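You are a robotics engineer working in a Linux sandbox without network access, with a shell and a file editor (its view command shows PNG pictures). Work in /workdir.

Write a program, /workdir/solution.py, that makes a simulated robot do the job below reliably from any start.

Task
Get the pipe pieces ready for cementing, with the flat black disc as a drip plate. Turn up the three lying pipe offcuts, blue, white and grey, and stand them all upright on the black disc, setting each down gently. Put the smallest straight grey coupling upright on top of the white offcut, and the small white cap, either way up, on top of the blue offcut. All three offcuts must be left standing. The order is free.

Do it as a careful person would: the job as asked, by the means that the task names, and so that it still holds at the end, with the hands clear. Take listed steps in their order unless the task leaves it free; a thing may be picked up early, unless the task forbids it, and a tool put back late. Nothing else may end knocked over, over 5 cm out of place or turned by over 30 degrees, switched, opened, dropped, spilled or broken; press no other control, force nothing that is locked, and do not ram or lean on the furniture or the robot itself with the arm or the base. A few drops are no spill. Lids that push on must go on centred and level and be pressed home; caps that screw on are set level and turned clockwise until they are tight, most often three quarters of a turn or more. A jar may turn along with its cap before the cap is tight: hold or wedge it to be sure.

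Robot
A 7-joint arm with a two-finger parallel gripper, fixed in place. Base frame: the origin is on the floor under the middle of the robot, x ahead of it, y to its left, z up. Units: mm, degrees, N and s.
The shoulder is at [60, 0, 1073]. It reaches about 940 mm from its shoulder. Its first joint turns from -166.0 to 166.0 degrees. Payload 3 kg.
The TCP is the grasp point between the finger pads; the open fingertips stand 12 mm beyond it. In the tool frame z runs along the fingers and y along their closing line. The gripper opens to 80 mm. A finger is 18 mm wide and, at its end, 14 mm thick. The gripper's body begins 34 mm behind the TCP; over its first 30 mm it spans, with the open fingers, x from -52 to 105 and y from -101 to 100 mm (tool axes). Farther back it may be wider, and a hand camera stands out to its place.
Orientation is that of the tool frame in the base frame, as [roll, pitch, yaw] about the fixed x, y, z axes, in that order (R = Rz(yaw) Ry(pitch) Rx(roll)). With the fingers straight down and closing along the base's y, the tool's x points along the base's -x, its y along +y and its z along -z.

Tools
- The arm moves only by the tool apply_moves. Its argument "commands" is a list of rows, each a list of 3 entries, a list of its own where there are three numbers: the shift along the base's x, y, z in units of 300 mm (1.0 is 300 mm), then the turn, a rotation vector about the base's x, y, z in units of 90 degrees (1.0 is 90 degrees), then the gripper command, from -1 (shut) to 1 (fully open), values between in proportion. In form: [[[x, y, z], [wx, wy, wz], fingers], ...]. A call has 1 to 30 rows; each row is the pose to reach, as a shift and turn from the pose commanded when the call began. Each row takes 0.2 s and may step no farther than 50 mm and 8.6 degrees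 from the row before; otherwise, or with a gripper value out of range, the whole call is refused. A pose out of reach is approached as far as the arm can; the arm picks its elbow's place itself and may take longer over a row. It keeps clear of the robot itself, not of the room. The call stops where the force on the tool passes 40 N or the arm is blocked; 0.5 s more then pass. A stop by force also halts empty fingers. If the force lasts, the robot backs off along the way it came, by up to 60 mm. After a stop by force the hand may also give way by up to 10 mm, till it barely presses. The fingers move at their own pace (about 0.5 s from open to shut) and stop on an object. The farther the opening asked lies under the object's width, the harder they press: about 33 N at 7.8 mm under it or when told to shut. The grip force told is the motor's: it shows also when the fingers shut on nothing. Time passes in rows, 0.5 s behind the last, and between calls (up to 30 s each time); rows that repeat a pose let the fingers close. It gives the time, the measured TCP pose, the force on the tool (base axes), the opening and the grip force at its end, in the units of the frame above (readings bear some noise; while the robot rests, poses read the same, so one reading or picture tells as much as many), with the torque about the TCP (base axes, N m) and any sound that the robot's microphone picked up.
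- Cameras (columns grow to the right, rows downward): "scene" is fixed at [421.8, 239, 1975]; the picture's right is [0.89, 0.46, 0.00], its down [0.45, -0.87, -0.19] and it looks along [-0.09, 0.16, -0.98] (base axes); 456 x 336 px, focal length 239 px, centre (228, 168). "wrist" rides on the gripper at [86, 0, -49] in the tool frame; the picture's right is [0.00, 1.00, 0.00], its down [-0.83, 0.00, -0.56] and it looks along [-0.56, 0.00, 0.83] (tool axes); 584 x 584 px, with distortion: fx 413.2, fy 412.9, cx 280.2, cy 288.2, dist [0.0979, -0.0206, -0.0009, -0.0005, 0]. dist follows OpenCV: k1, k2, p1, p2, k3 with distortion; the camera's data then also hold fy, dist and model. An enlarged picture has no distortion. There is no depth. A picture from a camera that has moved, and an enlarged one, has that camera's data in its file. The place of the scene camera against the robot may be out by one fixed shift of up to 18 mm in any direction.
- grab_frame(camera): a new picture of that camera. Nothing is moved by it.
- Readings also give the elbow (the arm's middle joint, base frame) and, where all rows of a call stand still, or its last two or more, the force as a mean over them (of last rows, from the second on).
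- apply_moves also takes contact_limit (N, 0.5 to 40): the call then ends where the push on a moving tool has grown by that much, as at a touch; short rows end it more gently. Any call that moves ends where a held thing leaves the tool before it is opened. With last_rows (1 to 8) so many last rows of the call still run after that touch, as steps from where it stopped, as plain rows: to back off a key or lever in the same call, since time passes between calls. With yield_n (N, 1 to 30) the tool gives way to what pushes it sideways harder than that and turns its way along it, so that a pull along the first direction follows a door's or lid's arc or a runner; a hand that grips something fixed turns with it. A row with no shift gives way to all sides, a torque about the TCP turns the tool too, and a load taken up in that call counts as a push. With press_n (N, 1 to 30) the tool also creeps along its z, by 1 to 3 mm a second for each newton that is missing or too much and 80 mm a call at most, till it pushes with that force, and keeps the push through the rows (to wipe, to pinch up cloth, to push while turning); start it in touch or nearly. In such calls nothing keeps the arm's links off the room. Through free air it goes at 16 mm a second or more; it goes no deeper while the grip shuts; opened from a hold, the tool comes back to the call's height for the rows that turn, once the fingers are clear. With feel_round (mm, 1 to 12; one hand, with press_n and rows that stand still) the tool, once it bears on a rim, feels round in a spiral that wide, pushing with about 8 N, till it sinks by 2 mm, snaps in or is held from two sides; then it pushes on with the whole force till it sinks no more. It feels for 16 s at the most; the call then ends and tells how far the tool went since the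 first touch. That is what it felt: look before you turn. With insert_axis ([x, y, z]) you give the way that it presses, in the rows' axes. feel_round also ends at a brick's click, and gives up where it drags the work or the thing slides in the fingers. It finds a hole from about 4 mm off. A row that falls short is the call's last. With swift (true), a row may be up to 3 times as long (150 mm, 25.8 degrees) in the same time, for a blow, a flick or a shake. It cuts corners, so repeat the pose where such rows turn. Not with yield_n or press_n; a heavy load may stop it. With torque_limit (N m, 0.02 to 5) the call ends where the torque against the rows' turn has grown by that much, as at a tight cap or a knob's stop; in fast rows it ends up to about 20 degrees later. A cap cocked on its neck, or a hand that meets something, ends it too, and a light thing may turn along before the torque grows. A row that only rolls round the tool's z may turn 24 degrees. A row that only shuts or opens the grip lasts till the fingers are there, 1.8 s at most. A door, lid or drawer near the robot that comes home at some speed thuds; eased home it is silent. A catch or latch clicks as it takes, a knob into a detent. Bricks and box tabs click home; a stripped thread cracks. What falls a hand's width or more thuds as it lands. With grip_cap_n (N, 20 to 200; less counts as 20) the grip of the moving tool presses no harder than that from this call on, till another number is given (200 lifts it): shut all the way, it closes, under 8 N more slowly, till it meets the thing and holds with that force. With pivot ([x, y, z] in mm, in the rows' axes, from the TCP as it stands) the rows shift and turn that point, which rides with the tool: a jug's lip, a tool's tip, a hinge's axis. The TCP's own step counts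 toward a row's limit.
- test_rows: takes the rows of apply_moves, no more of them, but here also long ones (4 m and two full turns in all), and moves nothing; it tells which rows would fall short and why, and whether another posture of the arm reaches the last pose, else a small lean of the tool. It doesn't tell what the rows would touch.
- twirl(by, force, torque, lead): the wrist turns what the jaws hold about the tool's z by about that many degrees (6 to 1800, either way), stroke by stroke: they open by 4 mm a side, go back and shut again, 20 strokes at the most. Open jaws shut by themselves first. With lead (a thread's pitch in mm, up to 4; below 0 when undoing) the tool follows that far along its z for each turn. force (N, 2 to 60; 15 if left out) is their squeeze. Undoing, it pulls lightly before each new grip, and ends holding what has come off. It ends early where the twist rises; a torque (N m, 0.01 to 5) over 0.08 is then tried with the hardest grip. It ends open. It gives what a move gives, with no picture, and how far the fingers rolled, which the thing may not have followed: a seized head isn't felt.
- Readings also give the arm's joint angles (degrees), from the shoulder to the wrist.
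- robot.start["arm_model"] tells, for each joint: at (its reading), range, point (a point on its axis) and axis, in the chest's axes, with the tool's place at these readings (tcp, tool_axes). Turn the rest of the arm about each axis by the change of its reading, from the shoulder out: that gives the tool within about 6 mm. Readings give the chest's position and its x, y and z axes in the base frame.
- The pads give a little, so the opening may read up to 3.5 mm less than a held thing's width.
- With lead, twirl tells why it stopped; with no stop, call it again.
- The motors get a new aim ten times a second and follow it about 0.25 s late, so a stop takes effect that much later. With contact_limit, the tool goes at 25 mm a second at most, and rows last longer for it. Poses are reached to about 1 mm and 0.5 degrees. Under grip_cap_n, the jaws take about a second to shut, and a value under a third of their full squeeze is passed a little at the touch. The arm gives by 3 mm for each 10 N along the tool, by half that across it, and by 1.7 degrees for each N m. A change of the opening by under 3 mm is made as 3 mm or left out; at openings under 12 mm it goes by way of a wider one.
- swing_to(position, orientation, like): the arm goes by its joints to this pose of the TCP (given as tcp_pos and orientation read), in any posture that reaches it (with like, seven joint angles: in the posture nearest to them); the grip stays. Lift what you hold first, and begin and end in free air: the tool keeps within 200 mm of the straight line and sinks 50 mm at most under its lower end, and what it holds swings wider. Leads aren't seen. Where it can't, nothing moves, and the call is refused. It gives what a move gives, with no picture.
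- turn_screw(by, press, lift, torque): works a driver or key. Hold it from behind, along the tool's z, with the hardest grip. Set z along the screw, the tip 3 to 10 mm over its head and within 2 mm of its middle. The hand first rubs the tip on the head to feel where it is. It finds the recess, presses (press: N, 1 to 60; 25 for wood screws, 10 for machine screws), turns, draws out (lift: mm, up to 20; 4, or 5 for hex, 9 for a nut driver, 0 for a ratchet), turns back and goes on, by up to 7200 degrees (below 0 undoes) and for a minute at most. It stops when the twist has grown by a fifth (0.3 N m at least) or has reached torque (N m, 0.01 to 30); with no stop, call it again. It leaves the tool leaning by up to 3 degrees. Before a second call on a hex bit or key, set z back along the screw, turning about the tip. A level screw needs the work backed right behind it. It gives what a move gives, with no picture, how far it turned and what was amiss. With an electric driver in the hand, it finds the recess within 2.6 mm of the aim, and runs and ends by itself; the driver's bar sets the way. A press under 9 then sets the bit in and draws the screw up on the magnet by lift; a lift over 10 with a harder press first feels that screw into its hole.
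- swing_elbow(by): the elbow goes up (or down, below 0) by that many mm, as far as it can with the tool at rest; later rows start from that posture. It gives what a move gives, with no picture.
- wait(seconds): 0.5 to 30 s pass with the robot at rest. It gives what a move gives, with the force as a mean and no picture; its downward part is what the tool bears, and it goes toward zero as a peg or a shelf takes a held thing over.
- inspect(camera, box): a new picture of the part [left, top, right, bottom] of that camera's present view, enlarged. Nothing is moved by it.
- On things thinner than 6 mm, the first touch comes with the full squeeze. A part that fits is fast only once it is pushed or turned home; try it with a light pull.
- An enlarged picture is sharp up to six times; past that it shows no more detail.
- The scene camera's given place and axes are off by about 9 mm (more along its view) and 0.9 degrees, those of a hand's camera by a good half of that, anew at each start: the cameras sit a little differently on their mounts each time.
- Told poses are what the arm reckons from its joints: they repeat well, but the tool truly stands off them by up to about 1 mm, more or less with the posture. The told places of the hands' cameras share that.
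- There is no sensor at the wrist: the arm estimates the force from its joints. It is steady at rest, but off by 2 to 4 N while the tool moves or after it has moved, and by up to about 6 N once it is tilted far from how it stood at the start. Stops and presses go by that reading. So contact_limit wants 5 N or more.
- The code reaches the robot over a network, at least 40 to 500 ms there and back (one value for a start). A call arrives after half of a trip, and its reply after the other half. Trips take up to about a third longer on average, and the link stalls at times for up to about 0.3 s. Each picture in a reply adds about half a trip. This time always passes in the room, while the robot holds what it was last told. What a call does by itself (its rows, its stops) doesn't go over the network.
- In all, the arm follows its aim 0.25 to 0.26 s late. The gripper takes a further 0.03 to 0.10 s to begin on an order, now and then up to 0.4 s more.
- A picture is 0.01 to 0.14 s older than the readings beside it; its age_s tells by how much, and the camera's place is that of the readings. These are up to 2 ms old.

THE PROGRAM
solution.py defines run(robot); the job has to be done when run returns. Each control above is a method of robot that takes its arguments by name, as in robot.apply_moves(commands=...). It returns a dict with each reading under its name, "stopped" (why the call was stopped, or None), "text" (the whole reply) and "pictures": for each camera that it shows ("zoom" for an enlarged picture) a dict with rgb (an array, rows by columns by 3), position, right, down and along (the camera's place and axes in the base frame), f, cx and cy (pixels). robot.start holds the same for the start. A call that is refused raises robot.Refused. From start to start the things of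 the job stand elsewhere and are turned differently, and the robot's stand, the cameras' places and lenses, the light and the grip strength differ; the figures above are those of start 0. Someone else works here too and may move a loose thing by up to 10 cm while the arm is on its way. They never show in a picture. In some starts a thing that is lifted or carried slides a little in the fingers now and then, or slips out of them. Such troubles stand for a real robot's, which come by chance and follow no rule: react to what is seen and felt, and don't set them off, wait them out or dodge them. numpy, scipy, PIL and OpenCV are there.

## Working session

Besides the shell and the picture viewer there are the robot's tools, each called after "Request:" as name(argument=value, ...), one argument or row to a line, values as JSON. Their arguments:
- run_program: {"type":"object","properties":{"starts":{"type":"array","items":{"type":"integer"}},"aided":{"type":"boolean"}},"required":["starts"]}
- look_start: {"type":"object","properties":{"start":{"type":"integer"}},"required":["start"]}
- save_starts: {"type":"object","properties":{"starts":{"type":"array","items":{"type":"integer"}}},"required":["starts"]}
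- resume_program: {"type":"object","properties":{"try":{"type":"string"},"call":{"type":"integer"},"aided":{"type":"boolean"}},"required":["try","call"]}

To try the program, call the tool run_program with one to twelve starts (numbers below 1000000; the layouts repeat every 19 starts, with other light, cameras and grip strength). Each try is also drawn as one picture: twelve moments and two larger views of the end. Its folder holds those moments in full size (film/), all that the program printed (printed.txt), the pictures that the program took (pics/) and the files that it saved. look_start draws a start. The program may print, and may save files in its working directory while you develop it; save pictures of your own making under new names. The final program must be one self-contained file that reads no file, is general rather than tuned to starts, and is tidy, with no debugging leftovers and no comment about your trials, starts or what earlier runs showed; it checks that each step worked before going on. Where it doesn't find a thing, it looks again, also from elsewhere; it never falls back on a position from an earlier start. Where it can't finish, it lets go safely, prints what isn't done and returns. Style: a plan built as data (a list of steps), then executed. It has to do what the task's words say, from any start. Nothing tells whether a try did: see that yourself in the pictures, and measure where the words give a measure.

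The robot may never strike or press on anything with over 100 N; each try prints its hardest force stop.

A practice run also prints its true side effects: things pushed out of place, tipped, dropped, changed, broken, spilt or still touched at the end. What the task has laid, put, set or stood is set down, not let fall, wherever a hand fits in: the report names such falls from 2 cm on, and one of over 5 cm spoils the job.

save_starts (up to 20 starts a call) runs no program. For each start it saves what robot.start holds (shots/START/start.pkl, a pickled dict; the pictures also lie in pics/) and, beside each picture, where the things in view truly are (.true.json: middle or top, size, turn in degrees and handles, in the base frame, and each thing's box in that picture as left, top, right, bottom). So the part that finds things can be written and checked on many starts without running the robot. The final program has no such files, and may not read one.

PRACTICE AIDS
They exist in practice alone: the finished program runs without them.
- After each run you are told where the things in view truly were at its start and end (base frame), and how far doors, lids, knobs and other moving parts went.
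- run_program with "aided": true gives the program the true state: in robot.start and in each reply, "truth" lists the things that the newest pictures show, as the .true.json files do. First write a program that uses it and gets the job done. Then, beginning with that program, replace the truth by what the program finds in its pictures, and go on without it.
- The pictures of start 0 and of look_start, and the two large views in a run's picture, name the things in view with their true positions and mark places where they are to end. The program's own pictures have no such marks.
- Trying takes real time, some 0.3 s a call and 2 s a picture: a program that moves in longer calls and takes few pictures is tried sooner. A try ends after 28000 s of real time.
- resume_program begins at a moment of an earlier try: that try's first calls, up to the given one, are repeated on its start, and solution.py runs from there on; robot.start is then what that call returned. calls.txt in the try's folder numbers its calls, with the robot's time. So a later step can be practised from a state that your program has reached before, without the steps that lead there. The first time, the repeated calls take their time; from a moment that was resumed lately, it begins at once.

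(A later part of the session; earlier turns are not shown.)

```bash
cd /workdir; grep -n "^>\|GRIP\|TROUBLE\|RAKE\|ROOM\|WAY" runs/037_start434/moves.txt | cut -c1-210 | head -120
```

```text
1:> 0 survey
2:  TROUBLE found no clear way
3:> 0 recover
5:> 944.8 survey
27:> 993.3 survey/find white cap
33:> 1014.1 survey/calibrate
52:  ROOM Bench(yaw=np.float64(44.9), front=np.float64(332.0), top=860.0, doubt=10.0, low_from=np.float64(-37.79584363444221)) Tray(centre=array([283.69358538, 522.99104658, 860.        ]), yaw=np.float64(47.97
53:> 1052.8 find grey offcut
57:> 1085.8 choose_grip grey offcut grey offcut
58:  GRIP None
59:> 1085.8 choose_grip grey offcut
60:  GRIP (Grip(lean=-25, depth=20.0, opening=46.0, askew=False), array([749., 307., 920., 196., -25.,   0.]))
61:> 1085.8 find smallest coupling
77:  WAY 0 [-0.97 -0.26  0.  ] {'tilt': 88, 'yaw': -70.0}
78:> 1113.8 choose_grip smallest coupling
79:  GRIP None
80:> 1113.8 choose_grip smallest coupling
81:  GRIP (Grip(lean=-60, depth=1.1142857142857143, opening=36.0, askew=False), array([727., 430., 877.,  15.,  30.,   0.]))
82:> 1113.8 find white offcut
90:> 1126.0 choose_grip white offcut
91:  GRIP (Grip(lean=16, depth=20.0, opening=46.0, askew=False), array([686., 320., 940.,  87.,  16.,   0.]))
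92:> 1126.0 pick white offcut
105:> 1148.1 pick white offcut/find white offcut
125:> 1181.8 put_aside
126:> 1181.8 put_aside/set_down
143:> 1213.4 find smallest coupling
151:  WAY 0 [-0.97 -0.25  0.  ] {'tilt': 88, 'yaw': -70.0}
152:> 1226.0 choose_grip smallest coupling
153:  GRIP (Grip(lean=-60, depth=1.1142857142857143, opening=36.0, askew=False), array([727., 430., 877.,  15.,  30.,   0.]))
154:> 1226.0 pick smallest coupling
166:  TROUBLE the smallest coupling is no longer in the fingers
167:> 1252.6 recover
170:> 1254.5 find smallest coupling
181:  WAY 0 [-0.97 -0.25  0.  ] {'tilt': 92, 'yaw': -90.0}
182:> 1275.5 find grey offcut
186:> 1280.3 choose_grip grey offcut grey offcut
187:  GRIP None
188:> 1280.3 choose_grip grey offcut
189:  GRIP (Grip(lean=-25, depth=20.0, opening=46.0, askew=False), array([746., 309., 920., 197., -25.,   0.]))
190:> 1280.3 find blue offcut
194:> 1286.4 choose_grip blue offcut
195:  GRIP (Grip(lean=8, depth=20.0, opening=46.0, askew=False), array([715., 257., 970.,   6.,   8.,   0.]))
196:> 1286.4 pick blue offcut
211:> 1314.4 put_aside
212:> 1314.4 put_aside/set_down
230:> 1344.7 find grey offcut
235:> 1352.7 choose_grip grey offcut grey offcut
236:  GRIP (Grip(lean=35, depth=20.0, opening=46.0, askew=False), array([749., 307., 920.,  99.,  35.,   0.]))
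237:> 1352.7 pick grey offcut
245:> 1368.2 pick grey offcut/find grey offcut
254:  TROUBLE the grey offcut has moved
255:> 1381.2 recover
256:> 1381.2 find grey offcut
260:> 1385.2 choose_grip grey offcut grey offcut
261:  GRIP (Grip(lean=35, depth=20.0, opening=46.0, askew=False), array([748., 313., 920.,  69.,  35.,   0.]))
262:> 1385.2 pick grey offcut
267:> 1391.6 pick grey offcut/find grey offcut
278:> 1410.3 set_down black disc
294:> 1435.2 find grey offcut
299:> 1442.1 find white offcut
303:> 1447.2 choose_grip white offcut white offcut
304:  GRIP (Grip(lean=35, depth=20.0, opening=46.0, askew=False), array([634., 116., 940., 169.,  35.,   0.]))
305:> 1447.2 pick white offcut
315:> 1465.9 set_down black disc
321:  TROUBLE the white offcut is no longer in the fingers
322:> 1480.7 recover
323:> 1480.7 find blue offcut
332:> 1487.3 find white offcut
348:> 1516.0 choose_grip white offcut white offcut
349:  GRIP (Grip(lean=75, depth=20.0, opening=46.0, askew=False), array([571., 322., 876.,  -3., -15.,   0.]))
350:> 1516.0 pick white offcut
359:> 1532.2 set_down black disc
362:  TROUBLE found no place for the white offcut
363:> 1533.5 put_aside
364:> 1533.5 put_aside/set_down
381:> 1566.2 find white offcut
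386:> 1572.7 choose_grip white offcut white offcut
387:  GRIP (Grip(lean=52, depth=20.0, opening=46.0, askew=False), array([692.,  92., 877.,   8., -38.,   0.]))
388:> 1572.7 pick white offcut
397:> 1587.8 set_down black disc
402:  TROUBLE the white offcut is no longer in the fingers
403:> 1596.0 recover
404:> 1596.0 find white offcut
409:> 1601.5 choose_grip white offcut white offcut
410:  GRIP (Grip(lean=42, depth=20.0, opening=46.0, askew=False), array([656.,  98., 877.,  33., -48.,   0.]))
411:> 1601.5 pick white offcut
424:> 1623.1 set_down black disc
429:  TROUBLE the white offcut is no longer in the fingers
430:> 1631.7 recover
431:> 1631.7 find white cap
438:> 1638.3 find white offcut
456:> 1677.3 choose_grip white offcut white offcut
457:  GRIP (Grip(lean=90, depth=20.0, opening=46.0, askew=False), array([718., 169., 875., 207.,   0.,   0.]))
458:> 1677.3 pick white offcut
468:> 1694.9 set_down black disc
471:  TROUBLE found no place for the white offcut
472:> 1696.3 put_aside
473:> 1696.3 put_aside/set_down
489:> 1729.3 find white offcut
494:> 1736.2 choose_grip white offcut white offcut
495:  GRIP (Grip(lean=52, depth=20.0, opening=46.0, askew=False), array([693.,  92., 877.,   8., -38.,   0.]))
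496:> 1736.2 pick white offcut
505:> 1751.3 set_down black disc
523:> 1783.1 find white offcut
528:> 1790.5 find blue offcut
532:> 1795.5 choose_grip blue offcut blue offcut
533:  GRIP (Grip(lean=35, depth=20.0, opening=46.0, askew=False), array([518., 229., 970., 184.,  35.,   0.]))
534:> 1795.5 pick blue offcut
544:> 1815.3 set_down black disc
548:  TROUBLE the blue offcut is no longer in the fingers
549:> 1820.2 recover
550:> 1820.2 find blue offcut
560:> 1842.1 choose_grip blue offcut blue offcut
561:  GRIP (Grip(lean=35, depth=20.0, opening=46.0, askew=False), array([518., 231., 970., 184.,  35.,   0.]))
562:> 1842.1 pick blue offcut
575:> 1869.6 set_down black disc
580:  TROUBLE the blue offcut is no longer in the fingers
581:> 1877.7 recover
583:> 1879.6 find white offcut
595:> 1894.1 find blue offcut
```

View /workdir/runs/037_start434/film.png

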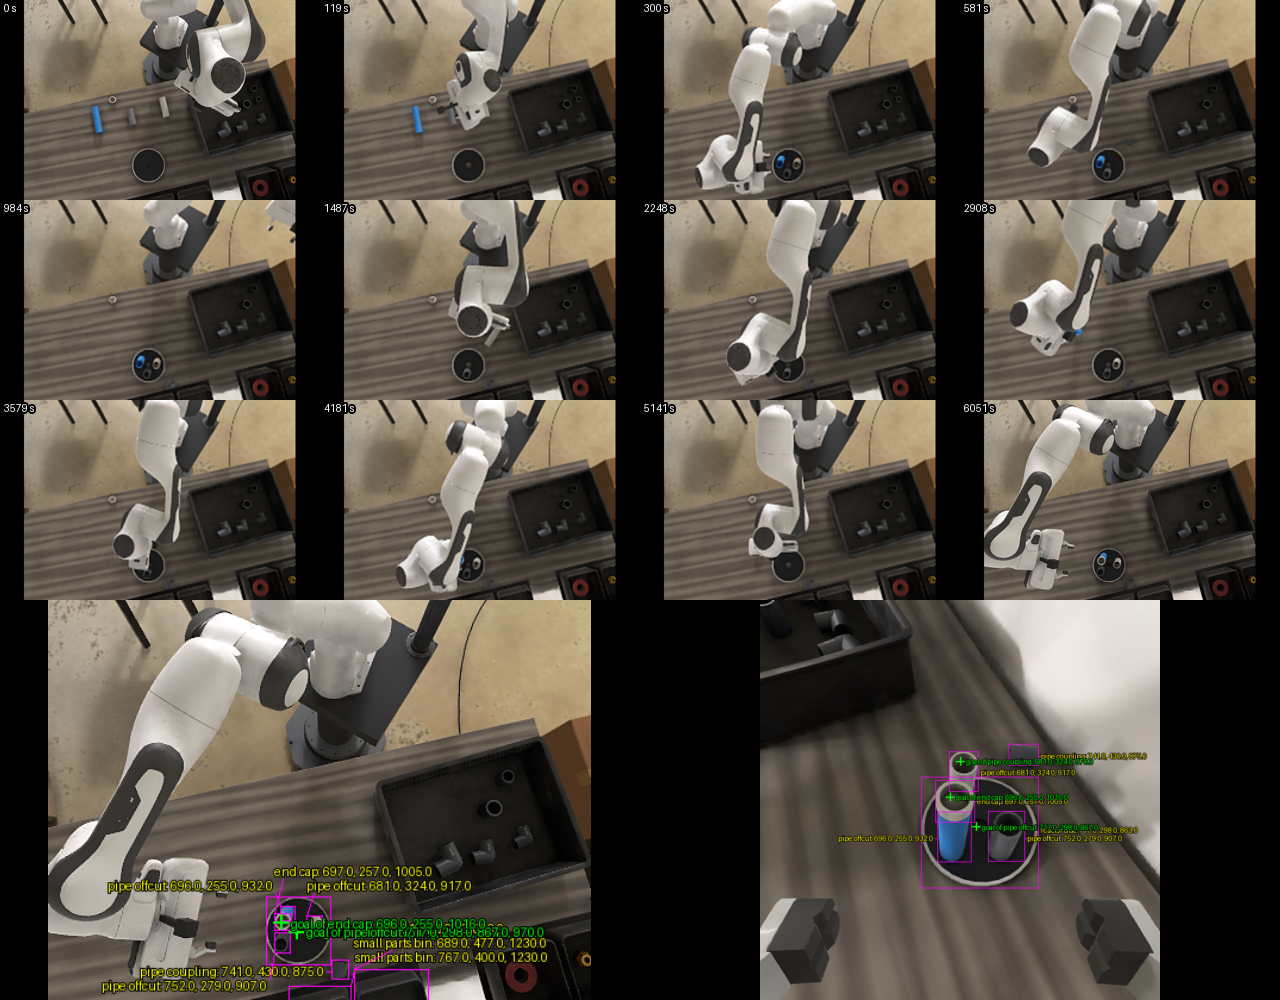

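```bash
cd /workdir; sed -n 150,182p runs/037_start434/moves.txt | cut -c1-230; grep -n "pick smallest\|rake\|askew\|let_go" runs/037_start434/moves.txt | grep ">" | cut -c1-120; grep -c "" runs/037_start434/moves.txt
```

```text
  SIGHT smallest coupling strict YES s=0.62 e=0.61 sh=1.00 col=True shift=[ 0.1 -0.2  0. ] err [ 0.7 -0.4 -1.7] tilt 90/88
  WAY 0 [-0.97 -0.25  0.  ] {'tilt': 88, 'yaw': -70.0}
> 1226.0 choose_grip smallest coupling
  GRIP (Grip(lean=-60, depth=1.1142857142857143, opening=36.0, askew=False), array([727., 430., 877.,  15.,  30.,   0.]))
> 1226.0 pick smallest coupling
     1228.5 2 [673.0, 431.9, 981.7] [-179.9, -48.0, 2.5] [-1.3, -1.0, -0.1] 36.1 [42, 30, -7, 100, -70, 23, -86]  
     1232.1 6 [668.3, 318.6, 982.4] [-179.8, -48.1, 2.5] [-1.9, 0.9, -0.3] 36.1 [38, 21, -14, 113, -84, 13, -77]  
     1236.5 18 [545.3, 239.2, 1061.9] [179.9, -12.0, -89.9] [-1.0, -1.7, -0.2] 36.1 [35, 3, -6, 116, -11, 68, -56]  
     1240.6 16 [663.6, 363.3, 995.1] [179.7, 30.2, -165.2] [-2.2, -1.7, -1.2] 36.1 [52, 23, -21, 112, -4, 18, 22]  
     1242.4 5 [694.6, 420.6, 932.5] [179.9, 29.6, -165.7] [-1.3, -2.7, -1.8] 36.1 [50, 38, -18, 98, -1, 19, 25]  
  PIC 23 pick smallest coupling
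  SIGHT smallest coupling loose YES s=0.52 e=0.50 sh=1.00 col=True shift=[3.1 0.5 0. ] err [ 3.8  0.1 -1.7] tilt 90/88
     1246.2 4 [707.5, 424.9, 917.1] [-179.8, 30.3, -165.0] [-2.3, -1.5, -0.4] 36.1 [49, 41, -18, 94, -1, 18, 24]  
     1249.1 10 [730.7, 429.7, 877.0] [179.9, 29.6, -165.2] [-1.0, -1.2, -1.8] 36.1 [46, 49, -15, 87, 0, 18, 23]  
     1250.5 2 [730.6, 429.9, 877.2] [179.9, 29.7, -165.2] [-1.2, -1.2, -2.1] 30.6 [46, 49, -15, 87, 0, 18, 23]  
     1252.6 4 [718.5, 428.1, 903.5] [-179.6, 30.3, -164.9] [-3.2, -0.5, 3.7] 15.9 [48, 44, -17, 91, -1, 18, 24] stopped in row 4: the force on the tool passed its limit at 40 N (the readings are from after the stop); the commanded
  TROUBLE the smallest coupling is no longer in the fingers
> 1252.6 recover
  TRUTH moved smallest coupling [739.0, 424.0, 876.0] -> [741.0, 430.0, 875.0] 92
     1254.5 5 [675.4, 415.7, 916.6] [-179.7, 30.3, -164.9] [0.0, -1.3, -0.8] 0.0 [52, 37, -20, 103, -2, 14, 26]  [('stops so far', '1, the hardest at 40 N')]
> 1254.5 find smallest coupling
     1262.0 3 [655.2, 410.8, 917.4] [-179.7, 30.3, -164.9] [-2.6, -1.7, -1.0] 0.0 [55, 34, -22, 108, -4, 12, 28]  [('stops so far', '1, the hardest at 40 N')]
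     1265.3 12 [496.8, 262.5, 1119.5] [-179.9, -17.5, 152.5] [-0.9, -0.9, -0.7] 0.0 [53, -2, -27, 113, 13, 80, 50]  [('stops so far', '1, the hardest at 40 N')]
     1269.7 16 [685.6, 247.6, 1097.9] [-179.1, -61.8, 77.0] [-2.6, -2.7, -0.5] 0.0 [41, 16, -33, 109, 82, 63, 67]  [('stops so far', '1, the hardest at 40 N')]
     1270.8 swing_elbow [685.5, 247.7, 1098.1] [-179.2, -61.8, 77.1] [-2.6, -2.7, -0.6] 0.0 [41, 16, -33, 109, 82, 63, 67]  [('out of reach, approached as far as the arm can', 'row 1'), ('stops so far', '1, the hardest at 40 N')]
     1272.5 4 [703.4, 285.9, 1066.8] [179.3, -61.8, 77.9] [-1.9, -5.2, -0.8] 0.0 [41, 22, -30, 105, 87, 61, 65]  [('stops so far', '1, the hardest at 40 N')]
     1274.1 2 [703.2, 286.0, 1066.8] [179.3, -61.8, 78.0] [-1.9, -5.1, -0.6] 79.8 [41, 22, -30, 105, 87, 61, 65]  [('stops so far', '1, the hardest at 40 N')]
  PIC 24 find smallest coupling
  SIGHT smallest coupling strict YES s=0.58 e=0.55 sh=1.00 col=True shift=[ 5.2 -1.8  0. ] err [ 0.   0.9 -1.7] tilt 90/92
  SIGHT grey offcut strict YES s=0.63 e=0.40 sh=1.00 col=True shift=[-2.7  1.7  0. ] err [ 0.4  0.3 -7. ] tilt 0/178
  SIGHT black disc strict YES s=0.80 e=0.80 sh=0.71 col=True shift=[-1.1  0.4  0. ] err [0.6 0.3 0.5] tilt 0/0
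  WAY 0 [-0.97 -0.25  0.  ] {'tilt': 92, 'yaw': -90.0}
> 1275.5 find grey offcut
154:> 1226.0 pick smallest coupling
1995:> 3989.9 choose_askew_grip
1997:> 3989.9 pick smallest coupling
3259:> 5869.6 pick smallest coupling
3269:> 5891.8 pick smallest coupling/find smallest coupling
3368
```

```bash
cd /workdir; grep -n "^>\|GRIP\|TROUBLE\|RAKE\|WAY" runs/037_start434/moves.txt | grep -v "find \|recover" | cut -c1-170 | sed -n '75,330p'
```

```text
532:> 1795.5 choose_grip blue offcut blue offcut
533:  GRIP (Grip(lean=35, depth=20.0, opening=46.0, askew=False), array([518., 229., 970., 184.,  35.,   0.]))
534:> 1795.5 pick blue offcut
544:> 1815.3 set_down black disc
548:  TROUBLE the blue offcut is no longer in the fingers
560:> 1842.1 choose_grip blue offcut blue offcut
561:  GRIP (Grip(lean=35, depth=20.0, opening=46.0, askew=False), array([518., 231., 970., 184.,  35.,   0.]))
562:> 1842.1 pick blue offcut
575:> 1869.6 set_down black disc
580:  TROUBLE the blue offcut is no longer in the fingers
607:> 1917.9 choose_grip blue offcut blue offcut
608:  GRIP (Grip(lean=42, depth=20.0, opening=46.0, askew=False), array([738.,  90., 877., -66., -48.,   0.]))
609:> 1917.9 pick blue offcut
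618:> 1934.1 set_down black disc
647:  WAY 0 [-0.97 -0.23  0.  ] {'tilt': 92, 'yaw': -90.0}
648:> 1990.0 read_way_up smallest coupling
649:  WAY 0 [-0.97 -0.23  0.  ] {'tilt': 92, 'yaw': -90.0}
650:> 1990.0 choose_grip smallest coupling smallest coupling
651:  GRIP None
652:> 1990.0 choose_grip smallest coupling
653:  GRIP (Grip(lean=-60, depth=7.799999999999999, opening=37.0, askew=False), array([729., 427., 877.,  13.,  30.,   0.]))
658:> 1996.1 choose_grip grey offcut
659:  GRIP None
660:> 1996.1 choose_grip grey offcut
661:  GRIP (Grip(lean=-25, depth=20.0, opening=46.0, askew=False), array([746., 308., 927., 197., -25.,   0.]))
666:> 2002.3 choose_grip white offcut
667:  GRIP (Grip(lean=16, depth=20.0, opening=46.0, askew=False), array([683., 321., 947.,  80.,  16.,   0.]))
668:> 2002.3 pick white offcut
682:> 2029.3 put_aside
683:> 2029.3 put_aside/set_down
705:> 2066.2 choose_grip grey offcut
706:  GRIP None
707:> 2066.2 choose_grip grey offcut
708:  GRIP (Grip(lean=-25, depth=20.0, opening=46.0, askew=False), array([747., 307., 927., 197., -25.,   0.]))
713:> 2072.2 choose_grip blue offcut
714:  GRIP (Grip(lean=8, depth=20.0, opening=46.0, askew=False), array([715., 252., 977.,  59.,   8.,   0.]))
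715:> 2072.2 pick blue offcut
729:> 2097.8 put_aside
730:> 2097.8 put_aside/set_down
753:> 2132.7 choose_grip grey offcut
754:  GRIP (Grip(lean=-25, depth=20.0, opening=46.0, askew=False), array([747., 308., 927., 197., -25.,   0.]))
755:> 2132.7 pick grey offcut
764:> 2148.5 put_aside
765:> 2148.5 put_aside/set_down
772:  TROUBLE the grey offcut is no longer in the fingers
773:  TROUBLE the grey offcut is no longer in the fingers
794:> 2192.4 choose_grip grey offcut grey offcut
795:  GRIP (Grip(lean=35, depth=20.0, opening=46.0, askew=False), array([506.,  53., 920., 164.,  35.,   0.]))
796:> 2192.4 pick grey offcut
806:> 2212.9 set_down black disc
833:> 2255.9 choose_grip white offcut white offcut
834:  GRIP (Grip(lean=35, depth=20.0, opening=46.0, askew=False), array([632., 116., 940., 169.,  35.,   0.]))
835:> 2255.9 pick white offcut
845:> 2275.3 set_down black disc
868:> 2309.0 choose_grip blue offcut blue offcut
869:  GRIP (Grip(lean=35, depth=20.0, opening=46.0, askew=False), array([515., 227., 970., 184.,  35.,   0.]))
870:> 2309.0 pick blue offcut
879:> 2325.7 set_down black disc
908:  WAY 0 [-0.97 -0.25  0.  ] {'tilt': 92, 'yaw': -90.0}
909:> 2369.6 read_way_up smallest coupling
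910:  WAY 0 [-0.97 -0.25  0.  ] {'tilt': 92, 'yaw': -90.0}
911:> 2369.6 choose_grip smallest coupling smallest coupling
912:  GRIP None
913:> 2369.6 choose_grip smallest coupling
914:  GRIP (Grip(lean=-60, depth=11.142857142857142, opening=42.0, askew=False), array([733., 428., 877.,  14.,  30.,   0.]))
923:> 2381.6 choose_grip white offcut
924:  GRIP (Grip(lean=16, depth=20.0, opening=46.0, askew=False), array([684., 321., 947.,  80.,  16.,   0.]))
925:> 2381.6 pick white offcut
939:> 2408.2 put_aside
940:> 2408.2 put_aside/set_down
947:  TROUBLE the white offcut is no longer in the fingers
948:  TROUBLE the white offcut is no longer in the fingers
962:> 2442.9 choose_grip white offcut white offcut
963:  GRIP (Grip(lean=42, depth=20.0, opening=46.0, askew=False), array([678.,  14., 877.,  75., -48.,   0.]))
964:> 2442.9 pick white offcut
973:> 2459.1 set_down black disc
1002:  WAY 0 [-0.97 -0.24  0.  ] {'tilt': 92, 'yaw': -90.0}
1003:> 2508.7 read_way_up smallest coupling
1004:  WAY 0 [-0.97 -0.24  0.  ] {'tilt': 92, 'yaw': -90.0}
1005:> 2508.7 choose_grip smallest coupling smallest coupling
1006:  GRIP None
1007:> 2508.7 choose_grip smallest coupling
1008:  GRIP (Grip(lean=-60, depth=7.799999999999999, opening=37.0, askew=False), array([730., 427., 877.,  14.,  30.,   0.]))
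1017:> 2520.6 choose_grip grey offcut
1018:  GRIP None
1019:> 2520.6 choose_grip grey offcut
1020:  GRIP (Grip(lean=-25, depth=20.0, opening=46.0, askew=False), array([745., 308., 927., 197., -25.,   0.]))
1025:> 2525.9 choose_grip white offcut
1026:  GRIP (Grip(lean=16, depth=20.0, opening=46.0, askew=False), array([683., 320., 947.,  -3.,  16.,   0.]))
1027:> 2525.9 pick white offcut
1041:> 2551.6 put_aside
1042:> 2551.6 put_aside/set_down
1048:  TROUBLE the white offcut is no longer in the fingers
1049:  TROUBLE the white offcut is no longer in the fingers
1060:> 2579.9 choose_grip white offcut white offcut
1061:  GRIP (Grip(lean=42, depth=20.0, opening=46.0, askew=False), array([631., 142., 877., -43., -48.,   0.]))
1062:> 2579.9 pick white offcut
1072:> 2598.2 set_down black disc
1076:  TROUBLE the white offcut is no longer in the fingers
1091:> 2621.0 choose_grip white offcut white offcut
1092:  GRIP (Grip(lean=42, depth=20.0, opening=46.0, askew=False), array([610., 146., 877., -41., -48.,   0.]))
1093:> 2621.0 pick white offcut
1103:> 2637.5 set_down black disc
1131:  WAY 0 [-0.97 -0.24  0.  ] {'tilt': 92, 'yaw': -90.0}
1132:> 2684.7 read_way_up smallest coupling
1133:  WAY 0 [-0.97 -0.24  0.  ] {'tilt': 92, 'yaw': -90.0}
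1134:> 2684.7 choose_grip smallest coupling smallest coupling
1135:  GRIP None
1136:> 2684.7 choose_grip smallest coupling
1137:  GRIP (Grip(lean=-60, depth=11.142857142857142, opening=42.0, askew=False), array([733., 428., 877.,  14.,  30.,   0.]))
1146:> 2696.6 choose_grip grey offcut
1147:  GRIP None
1148:> 2696.6 choose_grip grey offcut
1149:  GRIP (Grip(lean=-25, depth=20.0, opening=46.0, askew=False), array([745., 308., 927., 197., -25.,   0.]))
1154:> 2702.3 choose_grip blue offcut
1155:  GRIP (Grip(lean=8, depth=20.0, opening=46.0, askew=False), array([715., 254., 977.,   6.,   8.,   0.]))
1156:> 2702.3 pick blue offcut
1170:> 2729.3 put_aside
1171:> 2729.3 put_aside/set_down
1192:> 2761.6 choose_grip grey offcut
1193:  GRIP (Grip(lean=-35, depth=20.0, opening=46.0, askew=False), array([745., 307., 927., -81., -35.,   0.]))
1194:> 2761.6 pick grey offcut
1208:> 2789.2 put_aside
1209:> 2789.2 put_aside/set_down
1216:  TROUBLE the arm fell short of a pose
1217:  TROUBLE the arm fell short of a pose
1220:> 2804.4 set_down black disc
1235:  TROUBLE the grey offcut met nothing to stand on
1248:  WAY 1 [-0.97 -0.24  0.  ] {'tilt': 92, 'yaw': -90.0}
1257:> 2859.9 set_down black disc
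1279:> 2896.9 choose_grip blue offcut blue offcut
1280:  GRIP (Grip(lean=35, depth=20.0, opening=46.0, askew=False), array([663.,  87., 970., 173.,  35.,   0.]))
1281:> 2896.9 pick blue offcut
1293:> 2923.9 set_down black disc
1297:  TROUBLE the blue offcut is no longer in the fingers
1309:> 2947.6 choose_grip blue offcut blue offcut
1310:  GRIP (Grip(lean=35, depth=20.0, opening=46.0, askew=False), array([663.,  83., 970., 173.,  35.,   0.]))
1311:> 2947.6 pick blue offcut
1322:> 2970.7 set_down black disc
1349:  WAY 1 [-0.97 -0.26  0.  ] {'tilt': 92, 'yaw': -90.0}
1350:> 3017.7 choose_grip smallest coupling smallest coupling
1351:  GRIP None
1352:> 3017.7 choose_grip smallest coupling
1353:  GRIP (Grip(lean=-60, depth=11.142857142857142, opening=42.0, askew=False), array([733., 427., 877.,  15.,  30.,   0.]))
1358:> 3023.0 choose_grip grey offcut
1359:  GRIP None
1360:> 3023.0 choose_grip grey offcut
1361:  GRIP (Grip(lean=-25, depth=20.0, opening=46.0, askew=False), array([743., 308., 927., 197., -25.,   0.]))
1366:> 3028.4 choose_grip white offcut
1367:  GRIP (Grip(lean=16, depth=20.0, opening=46.0, askew=False), array([685., 320., 947.,  80.,  16.,   0.]))
1368:> 3028.4 pick white offcut
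1382:> 3055.1 put_aside
1383:> 3055.1 put_aside/set_down
1406:> 3093.1 choose_grip grey offcut
1407:  GRIP None
1408:> 3093.1 choose_grip grey offcut
1409:  GRIP (Grip(lean=-25, depth=20.0, opening=46.0, askew=False), array([745., 308., 927., 197., -25.,   0.]))
1414:> 3099.2 choose_grip blue offcut
1415:  GRIP (Grip(lean=8, depth=20.0, opening=46.0, askew=False), array([718., 253., 977.,  59.,   8.,   0.]))
1416:> 3099.2 pick blue offcut
1430:> 3125.1 put_aside
1431:> 3125.1 put_aside/set_down
1439:  TROUBLE the arm fell short of a pose
1440:  TROUBLE the arm fell short of a pose
1442:> 3141.2 put_aside
1443:> 3141.2 put_aside/set_down
1447:  TROUBLE the arm fell short of a pose
1448:  TROUBLE the arm fell short of a pose
1450:> 3146.7 put_aside
1451:> 3146.7 put_aside/set_down
1457:  TROUBLE the blue offcut is no longer in the fingers
1458:  TROUBLE the blue offcut is no longer in the fingers
1489:> 3215.0 choose_grip white offcut white offcut
1490:  GRIP (Grip(lean=35, depth=20.0, opening=46.0, askew=False), array([633., 116., 940., 169.,  35.,   0.]))
1491:> 3215.0 pick white offcut
1500:> 3231.5 set_down black disc
1525:> 3277.5 choose_grip blue offcut blue offcut
1526:  GRIP (Grip(lean=90, depth=20.0, opening=46.0, askew=False), array([558., 241., 875., 210.,   0.,   0.]))
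1527:> 3277.5 pick blue offcut
1542:> 3308.8 set_down black disc
1545:  TROUBLE found no place for the blue offcut
1546:> 3310.2 put_aside
1547:> 3310.2 put_aside/set_down
1553:  TROUBLE the blue offcut is no longer in the fingers
1554:  TROUBLE the blue offcut is no longer in the fingers
1562:> 3338.7 choose_grip blue offcut blue offcut
1563:  GRIP (Grip(lean=42, depth=20.0, opening=46.0, askew=False), array([510., 180., 877., -40., -48.,   0.]))
1564:> 3338.7 pick blue offcut
1573:> 3353.3 set_down black disc
1578:  TROUBLE the blue offcut is no longer in the fingers
1589:> 3377.7 choose_grip blue offcut blue offcut
1590:  GRIP (Grip(lean=42, depth=20.0, opening=46.0, askew=False), array([496., 183., 877., -35., -48.,   0.]))
1591:> 3377.7 pick blue offcut
1602:> 3400.5 set_down black disc
1630:  WAY 1 [-0.97 -0.23  0.  ] {'tilt': 92, 'yaw': -90.0}
1631:> 3454.0 choose_grip smallest coupling smallest coupling
1632:  GRIP None
1633:> 3454.0 choose_grip smallest coupling
1634:  GRIP (Grip(lean=-60, depth=7.799999999999999, opening=37.0, askew=False), array([729., 427., 877.,  13.,  30.,   0.]))
1643:> 3466.4 choose_grip white offcut
1644:  GRIP (Grip(lean=16, depth=20.0, opening=46.0, askew=False), array([689., 327., 947.,  72.,  16.,   0.]))
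1645:> 3466.4 pick white offcut
1660:> 3494.9 put_aside
1661:> 3494.9 put_aside/set_down
1684:  WAY 1 [-0.97 -0.25  0.  ] {'tilt': 92, 'yaw': -90.0}
1685:> 3533.3 choose_grip smallest coupling smallest coupling
1686:  GRIP None
1687:> 3533.3 choose_grip smallest coupling
1688:  GRIP (Grip(lean=-60, depth=11.142857142857142, opening=42.0, askew=False), array([733., 428., 877.,  14.,  30.,   0.]))
1693:> 3538.7 choose_grip grey offcut
1694:  GRIP None
1695:> 3538.7 choose_grip grey offcut
1696:  GRIP (Grip(lean=-25, depth=20.0, opening=46.0, askew=False), array([745., 308., 927., 197., -25.,   0.]))
1701:> 3545.0 choose_grip blue offcut
1702:  GRIP (Grip(lean=8, depth=20.0, opening=46.0, askew=False), array([715., 254., 977.,  59.,   8.,   0.]))
1703:> 3545.0 pick blue offcut
1717:> 3571.5 put_aside
1718:> 3571.5 put_aside/set_down
1723:  TROUBLE the blue offcut is no longer in the fingers
1724:  TROUBLE the blue offcut is no longer in the fingers
1738:> 3602.8 choose_grip white offcut white offcut
1739:  GRIP (Grip(lean=35, depth=20.0, opening=46.0, askew=False), array([632., 115., 940., 169.,  35.,   0.]))
1740:> 3602.8 pick white offcut
1749:> 3619.9 set_down black disc
1754:  TROUBLE the white offcut is no longer in the fingers
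1765:> 3646.0 choose_grip white offcut white offcut
1766:  GRIP (Grip(lean=42, depth=20.0, opening=46.0, askew=False), array([680.,  92., 877., 142., -48.,   0.]))
1767:> 3646.0 pick white offcut
1781:> 3673.0 set_down black disc
1809:> 3716.8 choose_grip blue offcut blue offcut
1810:  GRIP (Grip(lean=42, depth=20.0, opening=46.0, askew=False), array([506., 244., 877., -23., -48.,   0.]))
1811:> 3716.8 pick blue offcut
1820:> 3733.3 set_down black disc
1848:  WAY 1 [-0.97 -0.25  0.  ] {'tilt': 92, 'yaw': -90.0}
1849:> 3785.3 choose_grip smallest coupling smallest coupling
1850:  GRIP None
1851:> 3785.3 choose_grip smallest coupling
1852:  GRIP (Grip(lean=-60, depth=11.142857142857142, opening=42.0, askew=False), array([733., 427., 877.,  14.,  30.,   0.]))
1857:> 3790.8 choose_grip grey offcut
1858:  GRIP None
1859:> 3790.8 choose_grip grey offcut
1860:  GRIP (Grip(lean=-25, depth=20.0, opening=46.0, askew=False), array([745., 308., 927., 197., -25.,   0.]))
1865:> 3796.4 choose_grip white offcut
1866:  GRIP (Grip(lean=16, depth=20.0, opening=46.0, askew=False), array([685., 321., 947.,  80.,  16.,   0.]))
1867:> 3796.4 pick white offcut
1881:> 3822.6 put_aside
1882:> 3822.6 put_aside/set_down
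1905:> 3859.2 choose_grip grey offcut
1906:  GRIP None
1907:> 3859.2 choose_grip grey offcut
1908:  GRIP (Grip(lean=-25, depth=20.0, opening=46.0, askew=False), array([746., 308., 927., 197., -25.,   0.]))
1913:> 3864.7 choose_grip blue offcut
1914:  GRIP (Grip(lean=8, depth=20.0, opening=46.0, askew=False), array([716., 254., 977.,  59.,   8.,   0.]))
1915:> 3864.7 pick blue offcut
1929:> 3890.1 put_aside
1930:> 3890.1 put_aside/set_down
```

```bash
cd /workdir; sed -n 165p runs/037_start434/moves.txt; sed -n '1990,2030p;3255,3295p' runs/037_start434/moves.txt | sed "s/\[('stops so far.*//" | cut -c1-260
```

```text
     1252.6 4 [718.5, 428.1, 903.5] [-179.6, 30.3, -164.9] [-3.2, -0.5, 3.7] 15.9 [48, 44, -17, 91, -1, 18, 24] stopped in row 4: the force on the tool passed its limit at 40 N (the readings are from after the stop); the commanded pose is now the measured one [('stops so far', '1, the hardest at 40 N'), ('stopped in row 4', 'the force on the tool passed its limit at 40 N (the readings are from after the stop); the commanded pose is now the measured one')]
  PIC 279 find smallest coupling
  SIGHT smallest coupling strict YES s=0.58 e=0.53 sh=1.00 col=True shift=[-0.1  0.3  0. ] err [-0.1 -0.4 -1.7] tilt 90/92
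  WAY 1 [-0.97 -0.24  0.  ] {'tilt': 92, 'yaw': -90.0}
> 3989.9 choose_grip smallest coupling smallest coupling
  GRIP None
> 3989.9 choose_askew_grip
  GRIP (Grip(lean=-60, depth=19.5, opening=42.0, askew=True), array([741., 430., 877.,  25.,  30.,   0.]))
> 3989.9 pick smallest coupling
     3992.2 2 [669.3, 426.0, 982.0] [-179.8, -47.9, 1.7] [-3.0, -0.7, -1.4] 41.6 [48, 29, -14, 102, -66, 21, -86]  
  TROUBLE found no clear way
> 3992.2 recover
> 3992.2 find grey offcut
     3996.7 4 [620.0, 377.3, 981.9] [-179.7, -47.9, 1.7] [-2.4, -0.8, -2.4] 41.6 [51, 20, -19, 116, -78, 19, -75]  
     3998.1 3 [619.5, 376.4, 997.3] [-179.8, -47.9, 1.7] [-1.6, 1.1, -4.1] 41.6 [50, 18, -18, 116, -76, 19, -79]  
     4000.6 8 [470.9, 298.9, 1121.3] [179.9, -22.1, 7.1] [-1.6, -0.4, -2.0] 41.6 [54, -18, -14, 136, -23, 45, -134]  
     4002.1 3 [472.9, 299.8, 1106.8] [179.8, -22.1, 6.5] [-0.8, 0.0, -1.6] 41.6 [54, -17, -14, 137, -24, 43, -132]  
     4003.7 4 [521.2, 350.1, 1106.4] [-179.8, -21.9, 6.7] [-2.3, 0.4, -1.3] 41.6 [55, -5, -15, 124, -19, 43, -135]  
     4005.2 2 [520.9, 349.8, 1106.1] [-179.8, -22.0, 6.7] [-2.0, 0.1, -1.9] 79.8 [55, -5, -15, 125, -19, 43, -135]  
  PIC 280 find grey offcut
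  SIGHT grey offcut strict YES s=0.70 e=0.66 sh=1.00 col=True shift=[0.6 0.2 0. ] err [ 1.  -0.9  0. ] tilt 0/180
> 4006.5 choose_grip grey offcut grey offcut
  GRIP (Grip(lean=35, depth=20.0, opening=46.0, askew=False), array([530., 350., 920., 112.,  35.,   0.]))
> 4006.5 pick grey offcut
     4008.8 2 [520.9, 349.8, 1106.1] [-179.8, -22.0, 6.7] [-2.0, 0.1, -1.9] 45.8 [55, -5, -15, 125, -19, 43, -135]  
     4013.5 17 [530.2, 349.3, 985.2] [180.0, 35.0, -68.6] [-2.3, -0.8, 0.3] 45.8 [42, 12, -14, 119, 48, 55, -114]  
  PIC 281 pick grey offcut
  SIGHT grey offcut loose YES s=0.68 e=0.57 sh=0.95 col=True shift=[-0.3  0.1  0. ] err [ 0.7 -0.8  0. ] tilt 0/180
     4017.2 4 [529.4, 349.9, 965.6] [179.9, 35.0, -68.1] [-1.9, -0.3, 0.6] 45.8 [42, 14, -14, 120, 49, 54, -116]  
     4020.0 10 [530.2, 350.4, 919.9] [180.0, 35.0, -68.6] [-2.2, -1.1, -0.5] 45.8 [43, 19, -15, 120, 54, 51, -121]  
     4022.0 2 [530.0, 350.6, 920.1] [180.0, 35.0, -68.5] [-1.6, -0.9, 0.1] 30.4 [43, 19, -15, 120, 54, 51, -121]  
     4023.8 4 [529.7, 350.2, 945.2] [179.9, 35.0, -68.5] [-2.6, -1.9, -1.1] 30.4 [44, 16, -15, 120, 52, 53, -118]  
> 4023.8 set_down black disc
  PIC 282 set_down black disc
  LOAD grey offcut s=0.72 change=[ 0.3 -0.2  0.5] 0.0 err [-0.1 -0.6 -0.4] tilt 0/180
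     4028.3 3 [530.4, 349.6, 948.2] [180.0, 35.0, -68.5] [-0.8, 0.1, -2.5] 30.4 [43, 16, -15, 120, 52, 53, -118]  
     4031.3 11 [689.6, 307.5, 1095.8] [-179.9, 50.5, -100.4] [-0.8, -2.5, -2.4] 30.4 [34, 17, -17, 102, 66, 54, -100]  
     4034.4 11 [766.2, 192.4, 990.6] [-179.7, 34.9, -65.7] [-2.4, -0.9, -0.9] 30.4 [19, 48, -20, 63, 47, 88, -120]  
     4036.5 6 [764.7, 267.5, 943.7] [179.7, 34.8, -66.0] [-1.9, -0.3, 0.7] 30.4 [24, 54, -20, 60, 50, 83, -116]  
  PIC 283 set_down black disc
  SIGHT black disc loose YES s=0.64 e=0.36 sh=0.67 col=True shift=[-0.4  0.5  0. ] err [-0.2  0.7  0.5] tilt 0/0
  LOAD grey offcut s=0.69 change=[-0.1  0.1 -0.2] 0.0 err [-0.3 -0.6 -0.6] tilt 0/180
  SIGHT smallest coupling strict YES s=0.58 e=0.52 sh=1.00 col=True shift=[0.2 0.1 0. ] err [ 0.1 -0.4 -1.7] tilt 90/92
  WAY 1 [-0.97 -0.26  0.  ] {'tilt': 92, 'yaw': -90.0}
> 5869.6 choose_grip smallest coupling smallest coupling
  GRIP (Grip(lean=-60, depth=11.142857142857142, opening=42.0, askew=False), array([733., 427., 877.,  15.,  30.,   0.]))
> 5869.6 pick smallest coupling
     5872.1 2 [669.7, 426.5, 981.5] [-179.9, -48.2, 2.4] [-3.3, 0.4, -1.5] 42.1 [67, 34, -37, 104, -47, 12, -97]  
     5876.1 4 [631.0, 388.3, 981.1] [-179.9, -48.2, 2.5] [-2.4, 0.1, -3.2] 42.1 [76, 29, -48, 115, -58, 8, -87]  
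     5879.1 11 [570.8, 358.4, 1000.6] [-180.0, -8.6, -32.6] [-0.9, -0.4, -1.1] 42.1 [57, 17, -22, 110, -2, 52, -110]  
     5882.2 11 [510.9, 328.6, 1017.7] [-179.7, 31.6, -67.2] [-0.9, 0.2, -1.4] 42.1 [47, 5, -19, 123, 41, 56, -110]  
     5886.7 18 [605.0, 371.5, 960.7] [179.6, 29.9, -164.6] [-2.7, -1.6, -0.2] 42.1 [83, 28, -47, 121, 28, 13, 3]  
     5888.4 swing_elbow [605.6, 371.1, 960.0] [179.9, 30.0, -164.6] [-1.5, -0.5, -0.6] 42.1 [66, 22, -32, 122, -2, 11, 25]  [('out of reach, approached as far as the arm can', 'row 1'), ('stops so far', '1, the hardest at 40 N')]
     5890.5 6 [701.1, 418.8, 934.0] [179.8, 29.8, -165.1] [-1.0, 0.5, -1.1] 42.1 [53, 39, -22, 97, 5, 19, 20]  
  PIC 462 pick smallest coupling
  SIGHT smallest coupling loose no s=0.55 e=0.31 sh=1.00 col=None shift=[ 0.5 -0.1  0. ] err [ 0.6 -0.5 -1.7] tilt 90/92
> 5891.8 pick smallest coupling/find smallest coupling
     5896.7 4 [657.8, 407.2, 966.1] [179.8, 30.0, -165.1] [-0.6, -0.5, -1.5] 42.1 [59, 30, -26, 108, 2, 18, 23]  
     5900.0 12 [601.4, 291.0, 1007.8] [179.8, 13.2, 134.2] [0.1, 0.3, -3.0] 42.1 [74, 19, -46, 112, 1, 51, 75]  
     5901.5 swing_elbow [601.5, 291.4, 1007.3] [179.9, 12.8, 134.3] [-2.5, 0.1, -2.8] 42.1 [63, 16, -34, 112, -4, 52, 79]  [('out of reach, approached as far as the arm can', 'row 1'), ('stops so far', '1, the hardest at 40 N')]
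     5905.4 15 [721.9, 347.0, 1035.5] [-179.6, -48.0, 76.7] [-2.7, -1.6, -1.2] 42.1 [37, 29, -19, 94, 70, 50, 82]  
     5906.9 3 [722.3, 348.6, 1033.7] [179.8, -47.6, 77.7] [-1.2, 1.7, 0.4] 42.1 [37, 29, -19, 94, 69, 50, 82]  
     5908.4 2 [722.3, 348.6, 1033.8] [179.8, -47.6, 77.7] [-1.2, 1.6, 0.4] 80.0 [37, 29, -19, 94, 69, 50, 82]  
  PIC 463 pick smallest coupling/find smallest coupling
  SIGHT smallest coupling strict YES s=0.65 e=0.64 sh=1.00 col=True shift=[-0.4  0.6  0. ] err [-0.3  0.1 -1.7] tilt 90/92
  WAY 1 [-0.97 -0.25  0.  ] {'tilt': 92, 'yaw': -90.0}
     5911.9 2 [722.3, 348.6, 1033.8] [179.8, -47.6, 77.7] [-1.2, 1.7, 0.4] 42.1 [37, 29, -19, 94, 69, 50, 82]  
  TROUBLE found no clear way
> 5911.9 recover
> 5911.9 find white offcut
     5916.5 4 [673.4, 298.6, 1033.6] [179.7, -47.7, 77.7] [-1.3, -0.2, 0.7] 42.1 [37, 18, -19, 109, 70, 48, 75]  
     5917.9 3 [673.1, 299.7, 1048.8] [179.8, -47.6, 77.7] [-1.7, -0.5, -3.1] 42.1 [37, 17, -20, 108, 68, 49, 77]  
     5920.9 10 [616.4, 64.8, 1139.3] [-180.0, -10.4, 83.4] [-1.5, 3.6, -0.7] 42.1 [33, -2, -29, 111, 10, 69, 97]  
     5922.4 3 [616.4, 65.6, 1124.7] [-179.9, -9.7, 83.4] [-1.2, 1.1, -0.3] 42.1 [33, -1, -29, 112, 10, 67, 97]  
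     5924.2 4 [666.8, 114.3, 1125.1] [179.8, -9.9, 82.9] [-1.5, -0.7, 0.0] 42.1 [38, 10, -33, 100, 16, 70, 98]  
     5925.6 2 [666.7, 114.6, 1125.0] [179.7, -10.0, 82.9] [-1.7, -0.2, -0.1] 80.0 [38, 10, -33, 100, 16, 69, 98]  
  PIC 464 find white offcut
  SIGHT white offcut strict YES s=0.71 e=0.67 sh=1.00 col=True shift=[0.2 1.6 0. ] err [ 0.5 -0.4  0. ] tilt 0/180
> 5927.0 choose_grip white offcut white offcut
  GRIP (Grip(lean=35, depth=20.0, opening=46.0, askew=False), array([663.,  90., 940., 166.,  35.,   0.]))
> 5927.0 pick white offcut
     5929.4 2 [666.7, 114.6, 1125.0] [179.7, -10.0, 82.9] [-1.7, -0.2, -0.1] 46.0 [38, 10, -33, 100, 16, 69, 98]  
     5934.0 16 [665.5, 106.2, 1084.7] [-179.8, 4.8, 171.0] [-1.8, -1.4, -0.8] 46.0 [33, 9, -24, 107, 2, 60, 17]  
```

```bash
cd /workdir; sed -n '1205,1236p;1428,1458p' runs/037_start434/moves.txt | sed "s/\[('stops so far.*//" | cut -c1-260; grep -n -B8 "no clear way" runs/037_start434/moves.txt | sed "s/\[('stops so far.*//" | cut -c1-200 | tail -42
```

```text
     2785.3 10 [744.2, 307.9, 926.6] [180.0, -35.1, 99.0] [-2.5, -2.3, 0.4] 45.8 [19, 44, -2, 79, 43, 60, 76]  
     2787.4 2 [744.6, 307.4, 927.1] [-180.0, -35.1, 99.2] [-2.8, -2.1, 2.8] 32.0 [18, 44, -2, 79, 42, 60, 75]  
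     2789.2 4 [744.7, 308.0, 951.6] [179.9, -35.0, 99.3] [-0.8, -3.9, -3.9] 32.0 [19, 42, -2, 78, 42, 62, 77]  
> 2789.2 put_aside
> 2789.2 put_aside/set_down
  PIC 170 put_aside/set_down
  LOAD grey offcut s=0.46 change=[ 0.5  0.6 -0. ] 0.0 err [ 0.  -0.3  1.1] tilt 0/178
     2794.0 3 [743.0, 303.3, 953.1] [179.8, -34.7, 99.4] [1.1, -1.3, -1.2] 32.0 [18, 41, -2, 79, 42, 62, 77]  
     2797.6 13 [645.4, 183.9, 995.7] [179.9, -19.7, 142.9] [-0.2, -0.8, -1.4] 29.2 [17, 23, -5, 97, 17, 74, 43]  
     2800.7 11 [559.1, 197.8, 958.4] [-179.7, -35.1, 176.2] [-0.2, -1.0, -0.5] 29.2 [16, 25, 1, 99, 11, 89, 18]  
     2802.3 4 [569.9, 225.2, 942.2] [179.8, -34.9, 176.4] [-2.4, -7.6, 15.0] 29.7 [18, 29, 2, 95, 12, 88, 19]  
  TROUBLE the arm fell short of a pose
  TROUBLE the arm fell short of a pose
> 2802.3 recover
     2804.4 6 [567.7, 226.7, 985.7] [179.8, -34.9, 176.4] [-2.6, -1.6, -2.6] 29.7 [18, 26, 2, 93, 12, 93, 20]  
> 2804.4 set_down black disc
  PIC 171 set_down black disc
  LOAD grey offcut s=0.44 change=[-22.1  -0.2  28.2] 10.4 err [ 15.1   1.3 -14.5] tilt 11/176
     2809.2 5 [564.4, 221.1, 1056.8] [179.8, -35.0, 176.4] [-4.2, -1.8, -1.7] 29.7 [17, 22, 2, 89, 12, 101, 22]  
     2812.9 14 [712.7, 106.7, 1132.6] [-179.9, -39.9, 123.5] [-2.8, -1.4, -0.5] 29.7 [2, 37, -5, 59, 36, 108, 57]  
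     2815.4 8 [702.6, 164.6, 1002.3] [179.8, -45.2, 114.3] [0.1, -2.8, -1.8] 29.7 [8, 34, -6, 84, 45, 86, 55]  
     2817.7 7 [769.0, 258.1, 977.2] [179.8, -45.7, 114.3] [-0.3, -2.1, -3.1] 29.7 [10, 54, -2, 54, 45, 88, 66]  
  PIC 172 set_down black disc
  SIGHT black disc loose YES s=0.77 e=0.77 sh=0.67 col=True shift=[-1.4  0.7  0. ] err [-0.2 -0.9  0.5] tilt 0/0
  LOAD grey offcut s=0.44 change=[-0.2  0.3 -0.1] 0.0 err [  8.   -9.7 -16.1] tilt 0/167
     2822.1 6 [749.6, 299.9, 974.5] [179.8, -45.2, 114.2] [-2.2, -1.7, -1.5] 29.7 [14, 50, -1, 61, 46, 82, 66]  
  PIC 173 set_down black disc
  LOAD grey offcut s=0.42 change=[ 0.  -0.3 -0. ] 0.0 err [  7.6 -10.4 -17. ] tilt 0/168
     2831.0 29 [749.7, 301.0, 951.1] [180.0, -45.5, 113.8] [-3.6, -4.6, 0.4] 29.7 [14, 52, -1, 62, 46, 81, 65]  
     2832.8 5 [748.7, 300.5, 986.7] [179.9, -45.5, 114.3] [-2.0, -2.5, -3.0] 29.7 [14, 50, -1, 61, 46, 84, 67]  
  TROUBLE the grey offcut met nothing to stand on
> 2832.8 recover
     3123.4 2 [717.7, 253.1, 977.2] [180.0, 7.9, -121.7] [0.2, -2.2, -0.4] 30.6 [27, 30, -8, 93, 12, 52, -45]  
     3125.1 4 [718.4, 253.6, 1002.5] [180.0, 7.9, -121.7] [-0.4, -1.1, -4.1] 30.6 [27, 28, -9, 91, 11, 55, -44]  
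> 3125.1 put_aside
> 3125.1 put_aside/set_down
  PIC 200 put_aside/set_down
  LOAD blue offcut s=0.79 change=[  0.7  -1.2 -12.2] 6.9 err [ 0.2 -0.8 12.2] tilt 7/178
     3132.7 17 [621.2, 240.7, 1005.0] [180.0, 11.8, -54.9] [-1.8, -2.4, -0.4] 29.7 [17, 16, 3, 107, 12, 61, -111]  
     3137.0 17 [524.0, 229.0, 1008.8] [-179.7, 14.6, 11.3] [-1.0, -1.4, -3.4] 29.7 [15, 7, 10, 118, 3, 70, -167]  
  PIC 201 put_aside/set_down
  LOAD blue offcut s=0.50 change=[ 9.4 -1.2 14.9] 6.0 err [ 1.3 -1.9 22.9] tilt 6/171
     3141.2 5 [527.0, 229.8, 998.6] [-179.9, 20.1, 11.7] [-2.8, -2.0, 21.5] 29.7 [15, 11, 10, 113, 3, 76, -168]  
  TROUBLE the arm fell short of a pose
  TROUBLE the arm fell short of a pose
> 3141.2 recover
> 3141.2 put_aside
> 3141.2 put_aside/set_down
  PIC 202 put_aside/set_down
  LOAD blue offcut s=0.54 change=[-7.5  1.5 28.5] 15.8 err [-14.8  -6.1  -2.6] tilt 15/168
     3146.7 5 [524.2, 228.5, 1040.0] [179.8, 20.9, 11.6] [-2.0, -0.9, -1.6] 29.7 [15, 9, 10, 110, 3, 82, -167]  
  TROUBLE the arm fell short of a pose
  TROUBLE the arm fell short of a pose
> 3146.7 recover
> 3146.7 put_aside
> 3146.7 put_aside/set_down
  PIC 203 put_aside/set_down
  LOAD blue offcut s=0.53 change=[ 4.3 -0.4 -1.9] 2.3 err [-11.   -5.7  -1.7] tilt 14/169
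     3151.6 3 [524.4, 228.5, 1055.3] [179.8, 20.8, 11.6] [-1.4, -1.5, -1.9] 29.7 [15, 8, 10, 108, 3, 84, -167]  
     3156.7 21 [524.8, 230.1, 1059.7] [179.9, 14.3, -70.7] [-2.4, -1.4, -1.7] 29.7 [13, -4, 9, 126, 18, 59, -97]  
     3160.8 21 [524.1, 231.7, 1064.4] [180.0, 8.5, -140.1] [-1.0, -1.6, -2.2] 0.0 [9, -9, 16, 132, 6, 49, -18] stopped in row 17: the held thing left the tool; the commanded pose is now the measured one 
  TROUBLE the blue offcut is no longer in the fingers
  TROUBLE the blue offcut is no longer in the fingers
1-> 0 survey
2:  TROUBLE found no clear way
--
1991-  SIGHT smallest coupling strict YES s=0.58 e=0.53 sh=1.00 col=True shift=[-0.1  0.3  0. ] err [-0.1 -0.4 -1.7] tilt 90/92
1992-  WAY 1 [-0.97 -0.24  0.  ] {'tilt': 92, 'yaw': -90.0}
1993-> 3989.9 choose_grip smallest coupling smallest coupling
1994-  GRIP None
1995-> 3989.9 choose_askew_grip
1996-  GRIP (Grip(lean=-60, depth=19.5, opening=42.0, askew=True), array([741., 430., 877.,  25.,  30.,   0.]))
1997-> 3989.9 pick smallest coupling
1998-     3992.2 2 [669.3, 426.0, 982.0] [-179.8, -47.9, 1.7] [-3.0, -0.7, -1.4] 41.6 [48, 29, -14, 102, -66, 21, -86]  
1999:  TROUBLE found no clear way
--
3272-     5901.5 swing_elbow [601.5, 291.4, 1007.3] [179.9, 12.8, 134.3] [-2.5, 0.1, -2.8] 42.1 [63, 16, -34, 112, -4, 52, 79]  [('out of reach, approached as far as the arm can', 'row 1'), ('stops so
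3273-     5905.4 15 [721.9, 347.0, 1035.5] [-179.6, -48.0, 76.7] [-2.7, -1.6, -1.2] 42.1 [37, 29, -19, 94, 70, 50, 82]  
3274-     5906.9 3 [722.3, 348.6, 1033.7] [179.8, -47.6, 77.7] [-1.2, 1.7, 0.4] 42.1 [37, 29, -19, 94, 69, 50, 82]  
3275-     5908.4 2 [722.3, 348.6, 1033.8] [179.8, -47.6, 77.7] [-1.2, 1.6, 0.4] 80.0 [37, 29, -19, 94, 69, 50, 82]  
3276-  PIC 463 pick smallest coupling/find smallest coupling
3277-  SIGHT smallest coupling strict YES s=0.65 e=0.64 sh=1.00 col=True shift=[-0.4  0.6  0. ] err [-0.3  0.1 -1.7] tilt 90/92
3278-  WAY 1 [-0.97 -0.25  0.  ] {'tilt': 92, 'yaw': -90.0}
3279-     5911.9 2 [722.3, 348.6, 1033.8] [179.8, -47.6, 77.7] [-1.2, 1.7, 0.4] 42.1 [37, 29, -19, 94, 69, 50, 82]  
3280:  TROUBLE found no clear way
```

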